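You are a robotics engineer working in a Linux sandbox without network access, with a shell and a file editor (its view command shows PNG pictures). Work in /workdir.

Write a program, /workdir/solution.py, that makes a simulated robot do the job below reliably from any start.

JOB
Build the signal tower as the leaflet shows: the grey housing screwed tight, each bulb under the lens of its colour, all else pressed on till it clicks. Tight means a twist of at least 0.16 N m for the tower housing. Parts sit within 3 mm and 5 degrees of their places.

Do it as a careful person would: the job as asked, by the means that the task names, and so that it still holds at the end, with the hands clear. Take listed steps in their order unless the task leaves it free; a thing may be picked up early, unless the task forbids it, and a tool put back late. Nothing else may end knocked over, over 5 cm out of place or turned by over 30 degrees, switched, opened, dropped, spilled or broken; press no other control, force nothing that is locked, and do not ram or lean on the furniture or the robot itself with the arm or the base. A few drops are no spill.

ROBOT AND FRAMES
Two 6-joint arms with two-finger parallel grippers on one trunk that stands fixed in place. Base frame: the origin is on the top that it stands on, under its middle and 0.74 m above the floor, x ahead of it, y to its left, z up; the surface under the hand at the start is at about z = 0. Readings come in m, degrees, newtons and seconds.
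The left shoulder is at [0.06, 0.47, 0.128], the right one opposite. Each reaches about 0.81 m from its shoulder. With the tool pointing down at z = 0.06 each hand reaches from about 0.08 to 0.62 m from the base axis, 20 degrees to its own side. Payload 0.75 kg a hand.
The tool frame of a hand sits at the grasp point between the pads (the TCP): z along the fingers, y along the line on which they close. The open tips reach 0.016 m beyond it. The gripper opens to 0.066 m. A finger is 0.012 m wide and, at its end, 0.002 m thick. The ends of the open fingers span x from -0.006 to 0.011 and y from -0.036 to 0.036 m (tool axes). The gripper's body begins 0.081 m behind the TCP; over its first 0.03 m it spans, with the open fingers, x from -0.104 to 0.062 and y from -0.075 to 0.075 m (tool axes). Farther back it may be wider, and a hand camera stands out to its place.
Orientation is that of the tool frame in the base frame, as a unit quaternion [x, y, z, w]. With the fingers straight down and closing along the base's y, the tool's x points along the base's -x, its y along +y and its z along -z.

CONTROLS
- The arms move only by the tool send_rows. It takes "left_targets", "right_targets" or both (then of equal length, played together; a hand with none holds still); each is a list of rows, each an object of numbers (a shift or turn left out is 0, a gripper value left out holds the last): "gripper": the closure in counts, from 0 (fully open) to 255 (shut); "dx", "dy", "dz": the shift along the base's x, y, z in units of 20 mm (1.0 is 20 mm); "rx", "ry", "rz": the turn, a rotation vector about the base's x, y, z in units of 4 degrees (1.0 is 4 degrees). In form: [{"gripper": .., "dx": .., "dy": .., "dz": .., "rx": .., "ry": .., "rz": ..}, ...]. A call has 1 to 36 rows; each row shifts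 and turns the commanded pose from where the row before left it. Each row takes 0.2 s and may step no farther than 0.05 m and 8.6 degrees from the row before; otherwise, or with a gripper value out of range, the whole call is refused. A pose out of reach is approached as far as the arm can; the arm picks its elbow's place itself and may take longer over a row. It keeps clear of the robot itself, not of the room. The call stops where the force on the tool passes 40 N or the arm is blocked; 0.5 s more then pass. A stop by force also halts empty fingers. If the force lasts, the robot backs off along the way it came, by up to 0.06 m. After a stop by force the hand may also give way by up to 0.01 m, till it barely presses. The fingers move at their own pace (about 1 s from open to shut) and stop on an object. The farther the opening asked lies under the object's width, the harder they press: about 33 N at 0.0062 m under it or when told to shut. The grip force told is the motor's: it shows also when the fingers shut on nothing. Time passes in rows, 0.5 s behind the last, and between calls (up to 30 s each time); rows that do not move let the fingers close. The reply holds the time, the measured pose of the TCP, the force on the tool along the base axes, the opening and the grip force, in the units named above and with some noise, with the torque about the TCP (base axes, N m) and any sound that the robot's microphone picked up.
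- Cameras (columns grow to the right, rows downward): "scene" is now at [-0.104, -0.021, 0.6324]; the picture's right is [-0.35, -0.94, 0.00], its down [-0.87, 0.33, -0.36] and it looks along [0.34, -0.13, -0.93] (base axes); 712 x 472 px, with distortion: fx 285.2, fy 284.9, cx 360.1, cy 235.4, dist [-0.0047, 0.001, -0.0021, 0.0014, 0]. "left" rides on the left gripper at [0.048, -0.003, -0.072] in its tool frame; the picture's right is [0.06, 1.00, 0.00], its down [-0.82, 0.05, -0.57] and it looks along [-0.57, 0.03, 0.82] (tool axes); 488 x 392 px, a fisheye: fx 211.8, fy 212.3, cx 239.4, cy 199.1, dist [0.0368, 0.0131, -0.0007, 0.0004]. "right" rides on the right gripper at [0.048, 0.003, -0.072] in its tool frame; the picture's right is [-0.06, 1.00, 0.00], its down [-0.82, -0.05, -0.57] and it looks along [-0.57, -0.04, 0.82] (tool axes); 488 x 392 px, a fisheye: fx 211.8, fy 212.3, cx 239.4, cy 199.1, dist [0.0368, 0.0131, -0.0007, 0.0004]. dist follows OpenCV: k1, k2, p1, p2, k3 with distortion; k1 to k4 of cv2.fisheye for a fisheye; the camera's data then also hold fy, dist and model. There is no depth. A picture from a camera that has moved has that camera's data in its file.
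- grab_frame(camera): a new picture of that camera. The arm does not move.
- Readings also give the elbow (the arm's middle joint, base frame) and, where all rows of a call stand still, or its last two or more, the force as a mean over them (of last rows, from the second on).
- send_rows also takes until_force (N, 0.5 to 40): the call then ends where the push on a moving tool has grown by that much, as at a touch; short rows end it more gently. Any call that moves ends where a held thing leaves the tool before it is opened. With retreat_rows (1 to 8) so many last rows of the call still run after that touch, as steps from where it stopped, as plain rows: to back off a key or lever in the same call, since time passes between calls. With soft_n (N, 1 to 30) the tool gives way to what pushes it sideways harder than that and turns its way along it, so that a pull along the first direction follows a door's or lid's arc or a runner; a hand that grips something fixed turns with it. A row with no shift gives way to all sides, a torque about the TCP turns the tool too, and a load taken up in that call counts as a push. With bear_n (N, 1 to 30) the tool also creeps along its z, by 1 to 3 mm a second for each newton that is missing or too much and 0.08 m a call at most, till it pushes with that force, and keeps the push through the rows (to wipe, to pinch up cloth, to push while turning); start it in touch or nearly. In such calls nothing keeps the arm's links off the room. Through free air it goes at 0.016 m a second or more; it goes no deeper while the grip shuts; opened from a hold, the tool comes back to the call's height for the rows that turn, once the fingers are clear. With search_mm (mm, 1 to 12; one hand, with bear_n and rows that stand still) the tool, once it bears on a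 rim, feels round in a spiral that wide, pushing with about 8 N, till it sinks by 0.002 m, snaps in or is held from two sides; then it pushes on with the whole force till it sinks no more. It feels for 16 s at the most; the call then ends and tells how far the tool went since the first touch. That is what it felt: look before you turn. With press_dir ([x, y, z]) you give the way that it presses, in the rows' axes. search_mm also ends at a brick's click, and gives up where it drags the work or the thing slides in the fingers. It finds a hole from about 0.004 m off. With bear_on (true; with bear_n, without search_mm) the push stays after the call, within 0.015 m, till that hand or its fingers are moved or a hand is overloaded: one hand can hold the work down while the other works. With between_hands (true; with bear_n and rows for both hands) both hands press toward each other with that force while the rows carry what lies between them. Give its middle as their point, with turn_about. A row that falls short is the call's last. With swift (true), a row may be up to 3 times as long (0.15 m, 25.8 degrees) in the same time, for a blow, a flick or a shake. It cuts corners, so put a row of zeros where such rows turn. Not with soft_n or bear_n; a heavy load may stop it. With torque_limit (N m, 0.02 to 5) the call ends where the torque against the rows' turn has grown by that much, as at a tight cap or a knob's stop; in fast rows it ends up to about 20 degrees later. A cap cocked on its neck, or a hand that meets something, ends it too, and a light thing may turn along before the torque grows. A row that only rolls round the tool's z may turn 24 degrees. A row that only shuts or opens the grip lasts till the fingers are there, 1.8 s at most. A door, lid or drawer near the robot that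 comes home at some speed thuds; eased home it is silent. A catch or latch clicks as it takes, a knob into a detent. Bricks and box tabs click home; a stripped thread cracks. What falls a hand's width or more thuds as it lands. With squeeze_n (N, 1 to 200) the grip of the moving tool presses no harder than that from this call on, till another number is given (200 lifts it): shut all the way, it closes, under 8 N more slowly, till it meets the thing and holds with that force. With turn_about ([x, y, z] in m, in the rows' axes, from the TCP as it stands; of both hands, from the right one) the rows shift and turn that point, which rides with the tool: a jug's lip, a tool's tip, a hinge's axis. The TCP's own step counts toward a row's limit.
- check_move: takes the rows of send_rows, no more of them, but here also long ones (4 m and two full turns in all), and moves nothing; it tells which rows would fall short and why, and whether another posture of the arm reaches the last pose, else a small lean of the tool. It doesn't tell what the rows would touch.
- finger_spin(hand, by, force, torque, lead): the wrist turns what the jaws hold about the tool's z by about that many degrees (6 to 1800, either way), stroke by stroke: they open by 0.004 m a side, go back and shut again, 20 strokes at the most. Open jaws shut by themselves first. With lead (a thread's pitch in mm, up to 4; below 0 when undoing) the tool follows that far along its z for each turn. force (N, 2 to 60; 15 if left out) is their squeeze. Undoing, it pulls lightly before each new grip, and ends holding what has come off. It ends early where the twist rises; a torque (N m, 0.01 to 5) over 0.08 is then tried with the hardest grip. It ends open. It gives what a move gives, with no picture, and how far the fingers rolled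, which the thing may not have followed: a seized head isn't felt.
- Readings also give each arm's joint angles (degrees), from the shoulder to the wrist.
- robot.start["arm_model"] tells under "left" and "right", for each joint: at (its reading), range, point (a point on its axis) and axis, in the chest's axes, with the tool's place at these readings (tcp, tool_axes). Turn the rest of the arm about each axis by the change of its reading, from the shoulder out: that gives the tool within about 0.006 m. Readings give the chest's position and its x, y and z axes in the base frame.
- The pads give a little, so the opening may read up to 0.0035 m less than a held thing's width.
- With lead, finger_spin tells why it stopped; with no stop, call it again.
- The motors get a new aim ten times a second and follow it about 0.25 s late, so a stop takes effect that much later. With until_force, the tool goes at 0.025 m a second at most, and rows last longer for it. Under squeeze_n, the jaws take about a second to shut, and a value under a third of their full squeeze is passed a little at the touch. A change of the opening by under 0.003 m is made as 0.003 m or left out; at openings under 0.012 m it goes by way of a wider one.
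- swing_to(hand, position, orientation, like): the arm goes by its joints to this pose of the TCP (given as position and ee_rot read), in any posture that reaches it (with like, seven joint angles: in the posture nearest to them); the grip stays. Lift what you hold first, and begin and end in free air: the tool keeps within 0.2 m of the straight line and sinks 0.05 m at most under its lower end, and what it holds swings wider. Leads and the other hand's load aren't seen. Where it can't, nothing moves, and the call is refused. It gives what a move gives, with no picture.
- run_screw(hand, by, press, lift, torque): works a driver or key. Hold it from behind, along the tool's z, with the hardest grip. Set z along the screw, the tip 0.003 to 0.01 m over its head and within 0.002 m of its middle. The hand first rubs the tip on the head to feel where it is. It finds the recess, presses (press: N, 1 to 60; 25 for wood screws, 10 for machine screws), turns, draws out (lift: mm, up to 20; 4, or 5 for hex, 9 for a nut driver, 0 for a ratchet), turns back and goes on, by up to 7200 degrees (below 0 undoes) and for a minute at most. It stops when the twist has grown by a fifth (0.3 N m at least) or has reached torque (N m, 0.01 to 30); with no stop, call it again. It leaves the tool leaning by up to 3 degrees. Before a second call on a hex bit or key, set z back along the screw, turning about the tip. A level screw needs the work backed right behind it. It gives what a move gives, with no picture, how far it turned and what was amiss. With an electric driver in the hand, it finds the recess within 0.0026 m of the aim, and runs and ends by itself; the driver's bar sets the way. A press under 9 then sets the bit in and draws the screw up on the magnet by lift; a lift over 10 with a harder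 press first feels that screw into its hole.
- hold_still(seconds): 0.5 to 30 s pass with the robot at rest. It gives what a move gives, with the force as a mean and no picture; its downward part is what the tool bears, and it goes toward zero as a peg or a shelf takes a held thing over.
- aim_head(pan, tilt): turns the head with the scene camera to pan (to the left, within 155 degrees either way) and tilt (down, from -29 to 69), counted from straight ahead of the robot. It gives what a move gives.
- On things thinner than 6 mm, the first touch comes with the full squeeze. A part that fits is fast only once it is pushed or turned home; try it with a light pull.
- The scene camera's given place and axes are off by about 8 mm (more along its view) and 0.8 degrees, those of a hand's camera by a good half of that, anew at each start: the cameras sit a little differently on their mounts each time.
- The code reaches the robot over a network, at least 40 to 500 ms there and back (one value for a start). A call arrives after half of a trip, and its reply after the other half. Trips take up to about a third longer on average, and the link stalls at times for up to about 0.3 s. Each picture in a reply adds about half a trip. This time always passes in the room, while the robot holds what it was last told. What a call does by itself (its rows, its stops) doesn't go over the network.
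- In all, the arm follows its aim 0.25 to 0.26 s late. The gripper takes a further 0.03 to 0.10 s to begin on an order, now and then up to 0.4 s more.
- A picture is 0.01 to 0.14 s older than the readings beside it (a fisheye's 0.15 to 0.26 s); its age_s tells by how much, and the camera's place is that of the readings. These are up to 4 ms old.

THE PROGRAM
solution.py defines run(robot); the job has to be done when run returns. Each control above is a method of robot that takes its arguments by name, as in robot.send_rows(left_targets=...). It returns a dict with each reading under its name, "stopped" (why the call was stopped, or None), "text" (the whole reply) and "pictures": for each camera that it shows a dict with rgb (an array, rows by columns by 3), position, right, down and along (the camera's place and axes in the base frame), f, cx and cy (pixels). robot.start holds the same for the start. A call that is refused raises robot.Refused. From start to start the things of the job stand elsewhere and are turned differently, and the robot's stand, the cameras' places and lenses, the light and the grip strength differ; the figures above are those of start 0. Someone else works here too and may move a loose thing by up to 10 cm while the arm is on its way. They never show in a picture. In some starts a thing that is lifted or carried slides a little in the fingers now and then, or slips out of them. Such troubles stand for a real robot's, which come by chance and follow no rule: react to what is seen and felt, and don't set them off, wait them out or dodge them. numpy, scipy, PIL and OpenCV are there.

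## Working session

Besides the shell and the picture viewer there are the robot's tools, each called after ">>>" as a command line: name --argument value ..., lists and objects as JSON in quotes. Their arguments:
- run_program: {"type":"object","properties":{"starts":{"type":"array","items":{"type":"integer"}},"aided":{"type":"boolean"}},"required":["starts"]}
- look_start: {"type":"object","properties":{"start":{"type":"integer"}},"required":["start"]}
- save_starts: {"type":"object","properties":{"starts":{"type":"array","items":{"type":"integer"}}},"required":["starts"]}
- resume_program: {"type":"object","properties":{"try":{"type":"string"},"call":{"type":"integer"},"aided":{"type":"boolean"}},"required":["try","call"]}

Start 0 reads:
time_s: 0.0
left_position: [0.3953, 0.4708, 0.2048]
left_ee_rot: [0.0, 1.0, 0.0, -0.005]
left_wrist_force: [0.1, 0.1, -0.2]
left_torque: [-0.01, -0.07, 0.02]
left_gripper_width: 0.066
left_gripper_force: 0.1
left_joint angles: [-0.1, -4.0, 0.0, 99.1, 0.0, 85.5, -0.2]
left_elbow: [0.0992, 0.47, 0.431]
right_position: [0.2779, -0.3131, 0.3294]
right_ee_rot: [-0.001, 1.0, -0.003, -0.003]
right_wrist_force: [-0.8, 0.5, 0.6]
right_torque: [0.03, 0.03, -0.03]
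right_gripper_width: 0.066
right_gripper_force: 0.0
right_joint angles: [35.8, -13.8, 0.0, 85.3, 0.0, 109.1, 35.7]
right_elbow: [0.049, -0.478, 0.434]
chest position: [0.0001, -0.0, 0.1281]
chest axes: [[1.0, 0.0, 0.0], [0.0, 1.0, 0.0], [0.0, 0.0, 1.0]]
head pan, tilt: [-20.5, 68.8]
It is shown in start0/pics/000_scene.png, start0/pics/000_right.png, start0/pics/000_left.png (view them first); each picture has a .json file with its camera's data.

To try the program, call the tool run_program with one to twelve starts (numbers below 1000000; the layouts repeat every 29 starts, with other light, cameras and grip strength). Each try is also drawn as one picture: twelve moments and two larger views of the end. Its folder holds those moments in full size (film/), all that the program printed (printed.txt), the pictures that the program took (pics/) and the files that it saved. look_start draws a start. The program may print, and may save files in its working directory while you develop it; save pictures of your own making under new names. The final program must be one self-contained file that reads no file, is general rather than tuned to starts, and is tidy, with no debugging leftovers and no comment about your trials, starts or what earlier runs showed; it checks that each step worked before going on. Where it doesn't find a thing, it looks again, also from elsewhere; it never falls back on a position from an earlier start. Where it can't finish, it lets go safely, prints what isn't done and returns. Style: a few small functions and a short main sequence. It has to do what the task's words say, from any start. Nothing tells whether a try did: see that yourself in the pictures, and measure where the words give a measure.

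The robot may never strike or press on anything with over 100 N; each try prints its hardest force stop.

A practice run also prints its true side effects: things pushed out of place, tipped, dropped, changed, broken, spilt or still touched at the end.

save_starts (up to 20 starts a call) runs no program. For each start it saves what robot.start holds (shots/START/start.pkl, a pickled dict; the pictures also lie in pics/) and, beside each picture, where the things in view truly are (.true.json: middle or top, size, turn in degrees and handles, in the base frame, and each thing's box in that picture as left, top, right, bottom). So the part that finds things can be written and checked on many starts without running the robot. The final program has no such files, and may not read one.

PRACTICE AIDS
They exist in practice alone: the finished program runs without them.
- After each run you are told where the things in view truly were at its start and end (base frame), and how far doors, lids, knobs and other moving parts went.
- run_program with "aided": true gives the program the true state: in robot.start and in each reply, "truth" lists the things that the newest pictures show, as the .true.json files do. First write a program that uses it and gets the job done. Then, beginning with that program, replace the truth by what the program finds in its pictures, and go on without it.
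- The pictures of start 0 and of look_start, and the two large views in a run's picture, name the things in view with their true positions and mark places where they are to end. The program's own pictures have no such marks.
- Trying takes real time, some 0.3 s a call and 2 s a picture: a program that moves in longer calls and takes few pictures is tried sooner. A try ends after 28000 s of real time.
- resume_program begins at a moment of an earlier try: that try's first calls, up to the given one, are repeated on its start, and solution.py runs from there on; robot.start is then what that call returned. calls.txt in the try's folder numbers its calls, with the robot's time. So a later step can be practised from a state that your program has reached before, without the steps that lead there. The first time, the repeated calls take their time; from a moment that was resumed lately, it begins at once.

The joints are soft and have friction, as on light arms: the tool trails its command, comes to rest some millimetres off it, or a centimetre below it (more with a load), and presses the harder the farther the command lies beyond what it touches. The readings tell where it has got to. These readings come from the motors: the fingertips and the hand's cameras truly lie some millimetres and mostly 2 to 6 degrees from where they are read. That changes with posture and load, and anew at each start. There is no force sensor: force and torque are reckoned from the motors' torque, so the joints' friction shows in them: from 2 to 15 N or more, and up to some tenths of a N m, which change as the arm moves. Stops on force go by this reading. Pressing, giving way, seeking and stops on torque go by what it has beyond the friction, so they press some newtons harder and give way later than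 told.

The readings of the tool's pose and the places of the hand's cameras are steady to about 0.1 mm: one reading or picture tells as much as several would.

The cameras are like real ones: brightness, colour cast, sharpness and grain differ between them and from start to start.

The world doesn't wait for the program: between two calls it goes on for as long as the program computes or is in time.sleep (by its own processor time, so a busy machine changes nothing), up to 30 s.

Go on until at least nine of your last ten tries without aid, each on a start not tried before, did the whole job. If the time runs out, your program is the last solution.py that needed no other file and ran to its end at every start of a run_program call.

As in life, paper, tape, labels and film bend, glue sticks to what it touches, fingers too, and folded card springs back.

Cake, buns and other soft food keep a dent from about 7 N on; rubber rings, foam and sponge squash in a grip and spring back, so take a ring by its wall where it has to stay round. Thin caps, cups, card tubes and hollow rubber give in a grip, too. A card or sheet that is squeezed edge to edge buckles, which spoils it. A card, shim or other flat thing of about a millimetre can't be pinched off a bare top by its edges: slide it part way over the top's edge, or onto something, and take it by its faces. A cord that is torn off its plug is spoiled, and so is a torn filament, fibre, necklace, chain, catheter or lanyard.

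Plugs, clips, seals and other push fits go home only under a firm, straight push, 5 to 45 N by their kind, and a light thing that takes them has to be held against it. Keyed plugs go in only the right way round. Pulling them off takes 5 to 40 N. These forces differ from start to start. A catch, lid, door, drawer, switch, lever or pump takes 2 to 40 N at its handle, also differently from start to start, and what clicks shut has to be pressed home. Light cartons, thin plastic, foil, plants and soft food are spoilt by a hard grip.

```bash
cd /workdir; ls -laR . | head -50; cat start0/pics/*.json; nproc; free -g; python3 -c "import cv2, scipy, numpy; print(cv2.__version__, scipy.__version__, numpy.__version__)"; pip list 2>/dev/null
```

```text
.:
total 16
drwxr-xr-x  4 agent agent 4096 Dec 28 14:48 .
drwxr-xr-x 22 root  root  4096 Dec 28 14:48 ..
drwxr-xr-x  2 agent agent 4096 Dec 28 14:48 pics
drwxr-xr-x  3 agent agent 4096 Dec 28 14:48 start0

./pics:
total 8
drwxr-xr-x 2 agent agent 4096 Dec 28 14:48 .
drwxr-xr-x 4 agent agent 4096 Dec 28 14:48 ..

./start0:
total 12
drwxr-xr-x 3 agent agent 4096 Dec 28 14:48 .
drwxr-xr-x 4 agent agent 4096 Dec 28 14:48 ..
drwxr-xr-x 2 agent agent 4096 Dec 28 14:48 pics

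./start0/pics:
total 1024
drwxr-xr-x 2 agent agent   4096 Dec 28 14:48 .
drwxr-xr-x 3 agent agent   4096 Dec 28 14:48 ..
-rw-r--r-- 1 agent agent    271 Jan  1  1970 000_left.json
-rw-r--r-- 1 agent agent 272255 Jan  1  1970 000_left.png
-rw-r--r-- 1 agent agent    273 Jan  1  1970 000_right.json
-rw-r--r-- 1 agent agent 277660 Jan  1  1970 000_right.png
-rw-r--r-- 1 agent agent    275 Jan  1  1970 000_scene.json
-rw-r--r-- 1 agent agent 471168 Jan  1  1970 000_scene.png
{"position": [0.3474, 0.4687, 0.276], "right": [-0.0583, 0.9983, 0.0003], "down": [0.8231, 0.0478, 0.566], "along": [0.565, 0.0333, -0.8245], "f": 211.8, "cx": 239.4, "cy": 199.1, "fy": 212.3, "dist": [0.0368, 0.0131, -0.0007, 0.0004], "model": "fisheye", "age_s": 0.168}{"position": [0.231, -0.3097, 0.402], "right": [0.0591, 0.9983, -0.007], "down": [0.8211, -0.0447, 0.569], "along": [0.5677, -0.0395, -0.8223], "f": 211.8, "cx": 239.4, "cy": 199.1, "fy": 212.3, "dist": [0.0368, 0.0131, -0.0007, 0.0004], "model": "fisheye", "age_s": 0.222}{"position": [-0.104, -0.021, 0.6324], "right": [-0.3505, -0.9366, 0.0], "down": [-0.8729, 0.3267, -0.3624], "along": [0.3394, -0.127, -0.932], "f": 285.2, "cx": 360.1, "cy": 235.4, "fy": 284.9, "dist": [-0.0047, 0.001, -0.0021, 0.0014, 0], "model": "radial", "age_s": 0.033}2
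               total        used        free      shared  buff/cache   available
Mem:               3           0           3           0           0           3
Swap:              0           0           0
4.12.0 1.16.1 2.3.5
```

View /workdir/start0/pics/000_scene.png

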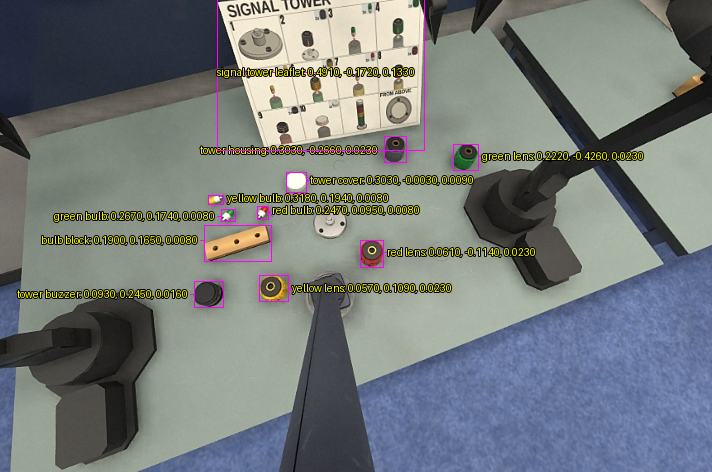

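View /workdir/start0/pics/000_right.png

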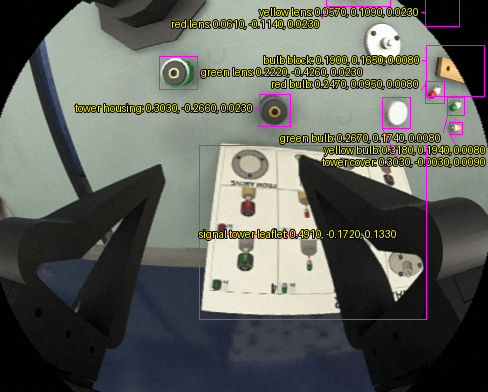

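View /workdir/start0/pics/000_left.png

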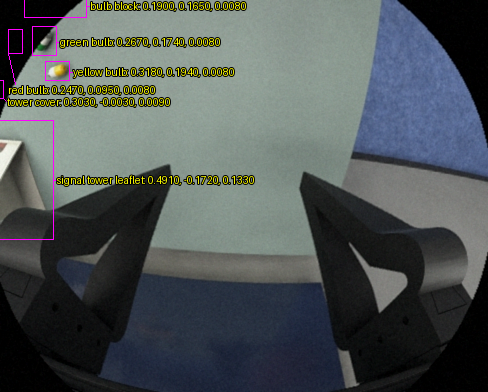

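>>> save_starts --starts '[0,1,2,3,4,5,6,7,8,9,10,11,12,13,14,15,16,17,18,19]'

```text
shots/0: start.pkl, pics/000_scene.true.json, pics/000_right.true.json, pics/000_left.true.json
shots/1: start.pkl, pics/000_scene.true.json, pics/000_right.true.json, pics/000_left.true.json
shots/2: start.pkl, pics/000_scene.true.json, pics/000_right.true.json, pics/000_left.true.json
shots/3: start.pkl, pics/000_scene.true.json, pics/000_right.true.json, pics/000_left.true.json
shots/4: start.pkl, pics/000_scene.true.json, pics/000_right.true.json, pics/000_left.true.json
shots/5: start.pkl, pics/000_scene.true.json, pics/000_right.true.json, pics/000_left.true.json
shots/6: start.pkl, pics/000_scene.true.json, pics/000_right.true.json, pics/000_left.true.json
shots/7: start.pkl, pics/000_scene.true.json, pics/000_right.true.json, pics/000_left.true.json
shots/8: start.pkl, pics/000_scene.true.json, pics/000_right.true.json, pics/000_left.true.json
shots/9: start.pkl, pics/000_scene.true.json, pics/000_right.true.json, pics/000_left.true.json
shots/10: start.pkl, pics/000_scene.true.json, pics/000_right.true.json, pics/000_left.true.json
shots/11: start.pkl, pics/000_scene.true.json, pics/000_right.true.json, pics/000_left.true.json
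shots/12: start.pkl, pics/000_scene.true.json, pics/000_right.true.json, pics/000_left.true.json
shots/13: start.pkl, pics/000_scene.true.json, pics/000_right.true.json, pics/000_left.true.json
shots/14: start.pkl, pics/000_scene.true.json, pics/000_right.true.json, pics/000_left.true.json
shots/15: start.pkl, pics/000_scene.true.json, pics/000_right.true.json, pics/000_left.true.json
shots/16: start.pkl, pics/000_scene.true.json, pics/000_right.true.json, pics/000_left.true.json
shots/17: start.pkl, pics/000_scene.true.json, pics/000_right.true.json, pics/000_left.true.json
shots/18: start.pkl, pics/000_scene.true.json, pics/000_right.true.json, pics/000_left.true.json
shots/19: start.pkl, pics/000_scene.true.json, pics/000_right.true.json, pics/000_left.true.json
```

```bash
cd /workdir; ls -R shots/0; cat shots/0/pics/000_scene.true.json; echo; python3 -c "
import pickle,pprint
d=pickle.load(open('shots/0/start.pkl','rb'))
for k,v in d.items():
    if k=='pictures':
        for c,p in v.items(): print(c,{a:(b if a!='rgb' else b.shape) for a,b in p.items()})
    else: print(k); pprint.pprint(v,width=200)
"
```

```text
shots/0:
pics
start.pkl

shots/0/pics:
000_left.json
000_left.png
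000_left.true.json
000_right.json
000_right.png
000_right.true.json
000_scene.json
000_scene.png
000_scene.true.json
{"time_s": 0.0, "things": [{"name": "tower housing", "centre": [0.303, -0.266, 0.023], "size": [0.05, 0.05, 0.045], "yaw": -167.0, "tilt": 0, "foot_top_z": [0.0, 0.045], "box": [384, 136, 406, 162]}, {"name": "green bulb", "centre": [0.267, 0.174, 0.008], "size": [0.016, 0.016, 0.034], "yaw": 125.0, "tilt": 90, "foot_top_z": [0.0, 0.016], "box": [221, 209, 235, 221]}, {"name": "green lens", "centre": [0.222, -0.426, 0.023], "size": [0.05, 0.05, 0.045], "yaw": -154.0, "tilt": 0, "foot_top_z": [0.0, 0.045], "box": [453, 144, 478, 170]}, {"name": "yellow bulb", "centre": [0.318, 0.194, 0.008], "size": [0.016, 0.016, 0.034], "yaw": -87.0, "tilt": 90, "foot_top_z": [0.0, 0.016], "box": [208, 195, 223, 204]}, {"name": "yellow lens", "centre": [0.057, 0.109, 0.023], "size": [0.05, 0.05, 0.045], "yaw": 149.0, "tilt": 0, "foot_top_z": [0.0, 0.045], "box": [259, 275, 288, 301]}, {"name": "red bulb", "centre": [0.247, 0.095, 0.008], "size": [0.016, 0.016, 0.034], "yaw": 133.0, "tilt": 90, "foot_top_z": [0.0, 0.016], "box": [257, 206, 268, 219]}, {"name": "red lens", "centre": [0.061, -0.114, 0.023], "size": [0.05, 0.05, 0.045], "yaw": -180.0, "tilt": 0, "foot_top_z": [0.0, 0.045], "box": [360, 240, 383, 267]}, {"name": "tower buzzer", "centre": [0.093, 0.245, 0.016], "size": [0.05, 0.05, 0.031], "yaw": 70.0, "tilt": 0, "foot_top_z": [0.0, 0.031], "box": [194, 281, 223, 307]}, {"name": "tower cover", "centre": [0.303, -0.003, 0.009], "size": [0.05, 0.05, 0.017], "yaw": 44.0, "tilt": 0, "foot_top_z": [0.0, 0.017], "box": [286, 172, 306, 192]}, {"name": "signal tower leaflet", "centre": [0.491, -0.172, 0.133], "size": [0.42, 0.193, 0.265], "yaw": -98.0, "tilt": 0, "foot_top_z":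 [0.0, 0.265], "box": [217, -10, 424, 150]}, {"name": "bulb block", "centre": [0.19, 0.165, 0.008], "size": [0.14, 0.04, 0.016], "yaw": -90.0, "tilt": 0, "foot_top_z": [0.0, 0.016], "box": [204, 225, 271, 261]}]}
stopped
None
text
('time_s: 0.0\n'
 'left_position: [0.3953, 0.4708, 0.2048]\n'
 'left_ee_rot: [0.0, 1.0, 0.0, -0.005]\n'
 'left_wrist_force: [0.1, 0.1, -0.2]\n'
 'left_torque: [-0.01, -0.07, 0.02]\n'
 'left_gripper_width: 0.066\n'
 'left_gripper_force: 0.1\n'
 'left_joint angles: [-0.1, -4.0, 0.0, 99.1, 0.0, 85.5, -0.2]\n'
 'left_elbow: [0.0992, 0.47, 0.431]\n'
 'right_position: [0.2779, -0.3131, 0.3294]\n'
 'right_ee_rot: [-0.001, 1.0, -0.003, -0.003]\n'
 'right_wrist_force: [-0.8, 0.5, 0.6]\n'
 'right_torque: [0.03, 0.03, -0.03]\n'
 'right_gripper_width: 0.066\n'
 'right_gripper_force: 0.0\n'
 'right_joint angles: [35.8, -13.8, 0.0, 85.3, 0.0, 109.1, 35.7]\n'
 'right_elbow: [0.049, -0.478, 0.434]\n'
 'chest position: [0.0001, -0.0, 0.1281]\n'
 'chest axes: [[1.0, 0.0, 0.0], [0.0, 1.0, 0.0], [0.0, 0.0, 1.0]]\n'
 'head pan, tilt: [-20.5, 68.8]')
time_s
0.0
left_position
[0.3953, 0.4708, 0.2048]
left_ee_rot
[0.0, 1.0, 0.0, -0.005]
left_wrist_force
[0.1, 0.1, -0.2]
left_torque
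[-0.01, -0.07, 0.02]
left_gripper_width
0.066
left_gripper_force
0.1
left_joint angles
[-0.1, -4.0, 0.0, 99.1, 0.0, 85.5, -0.2]
left_elbow
[0.0992, 0.47, 0.431]
right_position
[0.2779, -0.3131, 0.3294]
right_ee_rot
[-0.001, 1.0, -0.003, -0.003]
right_wrist_force
[-0.8, 0.5, 0.6]
right_torque
[0.03, 0.03, -0.03]
right_gripper_width
0.066
right_gripper_force
0.0
right_joint angles
[35.8, -13.8, 0.0, 85.3, 0.0, 109.1, 35.7]
right_elbow
[0.049, -0.478, 0.434]
chest position
[0.0001, -0.0, 0.1281]
chest axes
[[1.0, 0.0, 0.0], [0.0, 1.0, 0.0], [0.0, 0.0, 1.0]]
head pan, tilt
[-20.5, 68.8]
scene {'position': array([-0.104 , -0.021 ,  0.6324]), 'right': array([-0.3505, -0.9366,  0.    ]), 'down': array([-0.8729,  0.3267, -0.3624]), 'along': array([ 0.3394, -0.127 , -0.932 ]), 'f': 285.2, 'cx': 360.1, 'cy': 235.4, 'fy': 284.9, 'dist': array([-0.0047,  0.001 , -0.0021,  0.0014,  0.    ]), 'model': 'radial', 'age_s': 0.033, 'rgb': (472, 712, 3)}
right {'position': array([ 0.231 , -0.3097,  0.402 ]), 'right': array([ 0.0591,  0.9983, -0.007 ]), 'down': array([ 0.8211, -0.0447,  0.569 ]), 'along': array([ 0.5677, -0.0395, -0.8223]), 'f': 211.8, 'cx': 239.4, 'cy': 199.1, 'fy': 212.3, 'dist': array([ 0.0368,  0.0131, -0.0007,  0.0004]), 'model': 'fisheye', 'age_s': 0.222, 'rgb': (392, 488, 3)}
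left {'position': array([0.3474, 0.4687, 0.276 ]), 'right': array([-5.830e-02,  9.983e-01,  3.000e-04]), 'down': array([0.8231, 0.0478, 0.566 ]), 'along': array([ 0.565 ,  0.0333, -0.8245]), 'f': 211.8, 'cx': 239.4, 'cy': 199.1, 'fy': 212.3, 'dist': array([ 0.0368,  0.0131, -0.0007,  0.0004]), 'model': 'fisheye', 'age_s': 0.168, 'rgb': (392, 488, 3)}
arm_model
{'left': {'at': [-0.13, -3.96, 0.0, 99.13, -0.03, 85.48, -0.21],
          'axis': [[0.0, 0.0, -1.0], [-0.0022, 1.0, 0.0], [0.0, 0.0, 0.0], [-0.0022, 1.0, 0.0], [-0.9959, -0.0022, 0.0902], [-0.0022, 1.0, 0.0005], [0.0114, -0.0005, 0.9999]],
          'point': [[0.06, 0.47, -0.048], [0.06, 0.47, 0.0], [0.06, 0.47, 0.0], [0.0987, 0.4701, 0.3034], [0.2979, 0.4705, 0.2854], [0.3975, 0.4707, 0.2764], [0.3963, 0.4708, 0.1716]],
          'range': [[-175.0, 175.0], [-104.0, 70.0], [0.0, 0.0], [2.0, 178.0], [-175.0, 175.0], [-105.0, 126.0], [-175.0, 175.0]],
          'slides': [False, False, False, False, False, False, False],
          'tcp': [0.3953, 0.4709, 0.0767],
          'tool_axes': [[-0.9999, 0.0007, 0.0106], [0.0007, 1.0, 0.0005], [-0.0106, 0.0005, -0.9999]]},
 'right': {'at': [35.78, -13.81, 0.0, 85.25, -0.01, 109.12, 35.66],
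           'axis': [[0.0, 0.0, 1.0], [-0.5846, 0.8113, 0.0], [0.0, 0.0, 0.0], [-0.5846, 0.8113, 0.0], [0.7691, 0.5542, 0.3183], [-0.5846, 0.8113, -0.0001], [-0.0079, -0.0058, -1.0]],
           'point': [[0.06, -0.47, -0.048], [0.06, -0.47, 0.0], [0.06, -0.47, 0.0], [0.0488, -0.4781, 0.3056], [0.2026, -0.3672, 0.3692], [0.2795, -0.3118, 0.4011], [0.2787, -0.3124, 0.2963]],
           'range': [[-175.0, 175.0], [-104.0, 70.0], [0.0, 0.0], [2.0, 178.0], [-175.0, 175.0], [-105.0, 126.0], [-175.0, 175.0]],
           'slides': [False, False, False, False, False, False, False],
           'tcp': [0.278, -0.313, 0.2013],
           'tool_axes': [[-1.0, -0.0012, 0.0071], [-0.0013, 1.0, -0.0058], [-0.0071, -0.0058, -1.0]]}}
```

>>> save_starts --starts '[20,21,22,23,24,25,26,27,28,29,30,31]'

```text
shots/20: start.pkl, pics/000_scene.true.json, pics/000_right.true.json, pics/000_left.true.json
shots/21: start.pkl, pics/000_scene.true.json, pics/000_right.true.json, pics/000_left.true.json
shots/22: start.pkl, pics/000_scene.true.json, pics/000_right.true.json, pics/000_left.true.json
shots/23: start.pkl, pics/000_scene.true.json, pics/000_right.true.json, pics/000_left.true.json
shots/24: start.pkl, pics/000_scene.true.json, pics/000_right.true.json, pics/000_left.true.json
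shots/25: start.pkl, pics/000_scene.true.json, pics/000_right.true.json, pics/000_left.true.json
shots/26: start.pkl, pics/000_scene.true.json, pics/000_right.true.json, pics/000_left.true.json
shots/27: start.pkl, pics/000_scene.true.json, pics/000_right.true.json, pics/000_left.true.json
shots/28: start.pkl, pics/000_scene.true.json, pics/000_right.true.json, pics/000_left.true.json
shots/29: start.pkl, pics/000_scene.true.json, pics/000_right.true.json, pics/000_left.true.json
shots/30: start.pkl, pics/000_scene.true.json, pics/000_right.true.json, pics/000_left.true.json
shots/31: start.pkl, pics/000_scene.true.json, pics/000_right.true.json, pics/000_left.true.json
```

```bash
cd /workdir; mkdir -p v; python3 -c "
import pickle,cv2,numpy as np
ims=[]
for s in range(32):
    d=pickle.load(open(f'shots/{s}/start.pkl','rb'))
    im=d['pictures']['scene']['rgb'][:,:,::-1].copy()
    print(s,im.shape,d['pictures']['left']['rgb'].shape,d['head pan, tilt'],d['pictures']['scene']['position'],d['pictures']['scene']['f'],d['left_position'],d['right_position'], d['chest position'])
    cv2.putText(im,str(s),(5,25),0,0.9,(0,255,255),2)
    ims.append(cv2.resize(im,(712,472)))
for k in range(0,32,6):
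    a=ims[k:k+6]
    while len(a)<6:a.append(a[0]*0)
    cv2.imwrite(f'v/sheet{k//6}.png',np.vstack([np.hstack(a[0:2]),np.hstack(a[2:4]),np.hstack(a[4:6])]))
d=pickle.load(open(f'shots/0/start.pkl','rb'))
im=d['pictures']['scene']['rgb'][:,:,::-1]
cv2.imwrite('v/a.png',cv2.resize(im[0:320,180:500],None,fx=4,fy=4,interpolation=cv2.INTER_CUBIC))
"
```

```text
0 (472, 712, 3) (392, 488, 3) [-20.5, 68.8] [-0.104  -0.021   0.6324] 285.2 [0.3953, 0.4708, 0.2048] [0.2779, -0.3131, 0.3294] [0.0001, -0.0, 0.1281]
1 (472, 712, 3) (392, 488, 3) [-2.5, 60.2] [-0.0884 -0.0031  0.6422] 336.7 [0.29, 0.0126, 0.2184] [0.3458, -0.4232, 0.2495] [0.0, -0.0001, 0.1281]
2 (472, 712, 3) (392, 488, 3) [23.9, 62.3] [-0.0971  0.0279  0.6396] 278.1 [0.3358, 0.2504, 0.2625] [0.2763, -0.0882, 0.27] [-0.0, 0.0001, 0.128]
3 (472, 712, 3) (392, 488, 3) [-5.1, 56.3] [-0.0838 -0.0069  0.6473] 334.3 [0.3468, 0.0706, 0.2189] [0.3423, -0.2408, 0.2711] [-0.0001, -0.0001, 0.1279]
4 (472, 712, 3) (392, 488, 3) [17.0, 52.6] [-0.0827  0.0236  0.6524] 281.1 [0.3036, 0.1831, 0.2948] [0.3495, -0.0587, 0.2181] [0.0, -0.0001, 0.1279]
5 (472, 712, 3) (392, 488, 3) [15.6, 59.4] [-0.0899  0.0195  0.6433] 327.3 [0.3365, 0.111, 0.2449] [0.3624, -0.2091, 0.2204] [-0.0001, -0.0001, 0.128]
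6 (472, 712, 3) (392, 488, 3) [-14.5, 66.5] [-0.099  -0.0158  0.6349] 281.6 [0.3155, 0.1619, 0.2643] [0.3203, -0.1515, 0.22] [0.0, -0.0003, 0.128]
7 (472, 712, 3) (392, 488, 3) [6.2, 57.3] [-0.0851  0.0081  0.646 ] 369.4 [0.3527, 0.034, 0.2184] [0.3219, -0.2664, 0.2762] [0.0, 0.0, 0.128]
8 (472, 712, 3) (392, 488, 3) [15.3, 62.7] [-0.0942  0.018   0.6392] 341.2 [0.3426, 0.0893, 0.2189] [0.3959, -0.4697, 0.2134] [0.0001, -0.0001, 0.1279]
9 (472, 712, 3) (392, 488, 3) [6.9, 65.9] [-0.0966  0.0077  0.6355] 326.1 [0.3516, 0.0459, 0.2185] [0.3401, -0.2437, 0.2211] [-0.0, -0.0, 0.1279]
10 (472, 712, 3) (392, 488, 3) [-10.9, 54.1] [-0.0823 -0.0149  0.6502] 331.0 [0.3347, 0.1165, 0.255] [0.2669, -0.114, 0.2204] [-0.0001, -0.0001, 0.1279]
11 (472, 712, 3) (392, 488, 3) [2.9, 58.9] [-0.0868  0.0037  0.6439] 344.5 [0.3483, 0.2321, 0.2209] [0.3442, -0.0808, 0.2187] [0.0001, -0.0, 0.1281]
12 (472, 712, 3) (392, 488, 3) [13.3, 55.2] [-0.0842  0.0179  0.6488] 361.7 [0.3728, 0.1894, 0.2196] [0.3236, -0.1456, 0.22] [-0.0001, 0.0001, 0.1279]
13 (472, 712, 3) (392, 488, 3) [13.4, 54.4] [-0.0833  0.0183  0.6499] 284.3 [0.3758, 0.1845, 0.2197] [0.2808, -0.0725, 0.2737] [0.0, -0.0, 0.1281]
14 (472, 712, 3) (392, 488, 3) [1.5, 61.4] [-0.09    0.0018  0.6408] 347.5 [0.3366, 0.1126, 0.249] [0.3245, -0.141, 0.22] [-0.0002, -0.0002, 0.128]
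15 (472, 712, 3) (392, 488, 3) [0.6, 63.2] [-0.0924  0.0007  0.6386] 369.3 [0.3676, 0.2004, 0.2199] [0.3697, -0.1959, 0.2203] [-0.0002, -0.0001, 0.1281]
16 (472, 712, 3) (392, 488, 3) [-3.7, 63.5] [-0.093  -0.0043  0.6383] 299.0 [0.2895, 0.0223, 0.2183] [0.3388, -0.2454, 0.2664] [-0.0001, 0.0001, 0.1282]
17 (472, 712, 3) (392, 488, 3) [21.5, 64.6] [-0.0989  0.024   0.6369] 322.0 [0.3402, 0.0997, 0.2193] [0.3111, -0.169, 0.2511] [0.0001, 0.0, 0.128]
18 (472, 712, 3) (392, 488, 3) [-0.5, 53.2] [-0.0798 -0.0007  0.6515] 311.7 [0.3605, 0.2135, 0.2205] [0.3519, -0.0404, 0.2184] [-0.0001, -0.0, 0.1281]
19 (472, 712, 3) (392, 488, 3) [4.1, 59.8] [-0.0881  0.0051  0.6427] 291.3 [0.3334, 0.1199, 0.2203] [0.3195, -0.1528, 0.2206] [-0.0001, 0.0, 0.128]
20 (472, 712, 3) (392, 488, 3) [10.4, 60.7] [-0.0902  0.0128  0.6416] 310.1 [0.2904, -0.007, 0.2181] [0.3854, -0.4412, 0.257] [-0.0001, 0.0, 0.1278]
21 (472, 712, 3) (392, 488, 3) [11.0, 67.5] [-0.0996  0.0117  0.6337] 284.3 [0.396, 0.4692, 0.259] [0.3762, -0.4701, 0.2637] [0.0, -0.0, 0.1282]
22 (472, 712, 3) (392, 488, 3) [13.5, 64.4] [-0.0959  0.0153  0.6371] 371.4 [0.2978, 0.1924, 0.2826] [0.2799, -0.0755, 0.2715] [0.0, -0.0001, 0.1279]
23 (472, 712, 3) (392, 488, 3) [21.7, 49.1] [-0.0813  0.0312  0.6573] 320.3 [0.306, 0.1793, 0.244] [0.28, -0.0757, 0.2524] [0.0001, -0.0002, 0.1281]
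24 (472, 712, 3) (392, 488, 3) [-5.3, 56.7] [-0.0843 -0.007   0.6467] 313.7 [0.3733, 0.1903, 0.2205] [0.337, -0.1104, 0.2468] [-0.0, 0.0001, 0.1278]
25 (472, 712, 3) (392, 488, 3) [16.6, 58.7] [-0.0895  0.021   0.644 ] 374.1 [0.3077, 0.2837, 0.3078] [0.3503, -0.0518, 0.2184] [0.0, 0.0001, 0.128]
26 (472, 712, 3) (392, 488, 3) [3.1, 61.0] [-0.0895  0.0038  0.6412] 313.0 [0.3965, 0.4697, 0.2693] [0.2857, -0.3384, 0.2739] [-0.0003, -0.0001, 0.1281]
27 (472, 712, 3) (392, 488, 3) [19.6, 62.4] [-0.0953  0.023   0.6395] 377.6 [0.326, 0.1397, 0.22] [0.3022, -0.1847, 0.2752] [0.0001, -0.0001, 0.1281]
28 (472, 712, 3) (392, 488, 3) [3.7, 60.3] [-0.087   0.0046  0.639 ] 367.0 [0.3053, 0.1791, 0.2589] [0.3428, -0.0905, 0.2187] [0.0001, -0.0001, 0.1278]
29 (472, 712, 3) (392, 488, 3) [-5.1, 66.1] [-0.0966 -0.0057  0.6353] 362.1 [0.396, 0.4708, 0.2711] [0.2688, -0.3803, 0.2755] [0.0001, -0.0, 0.128]
30 (472, 712, 3) (392, 488, 3) [0.7, 60.6] [-0.0889  0.0009  0.6417] 374.3 [0.2897, 0.0179, 0.2184] [0.2988, -0.2924, 0.3445] [-0.0, 0.0001, 0.128]
31 (472, 712, 3) (392, 488, 3) [9.0, 58.8] [-0.0874  0.0114  0.644 ] 327.0 [0.3644, 0.2065, 0.2201] [0.2773, -0.0853, 0.2774] [0.0001, 0.0, 0.128]
```

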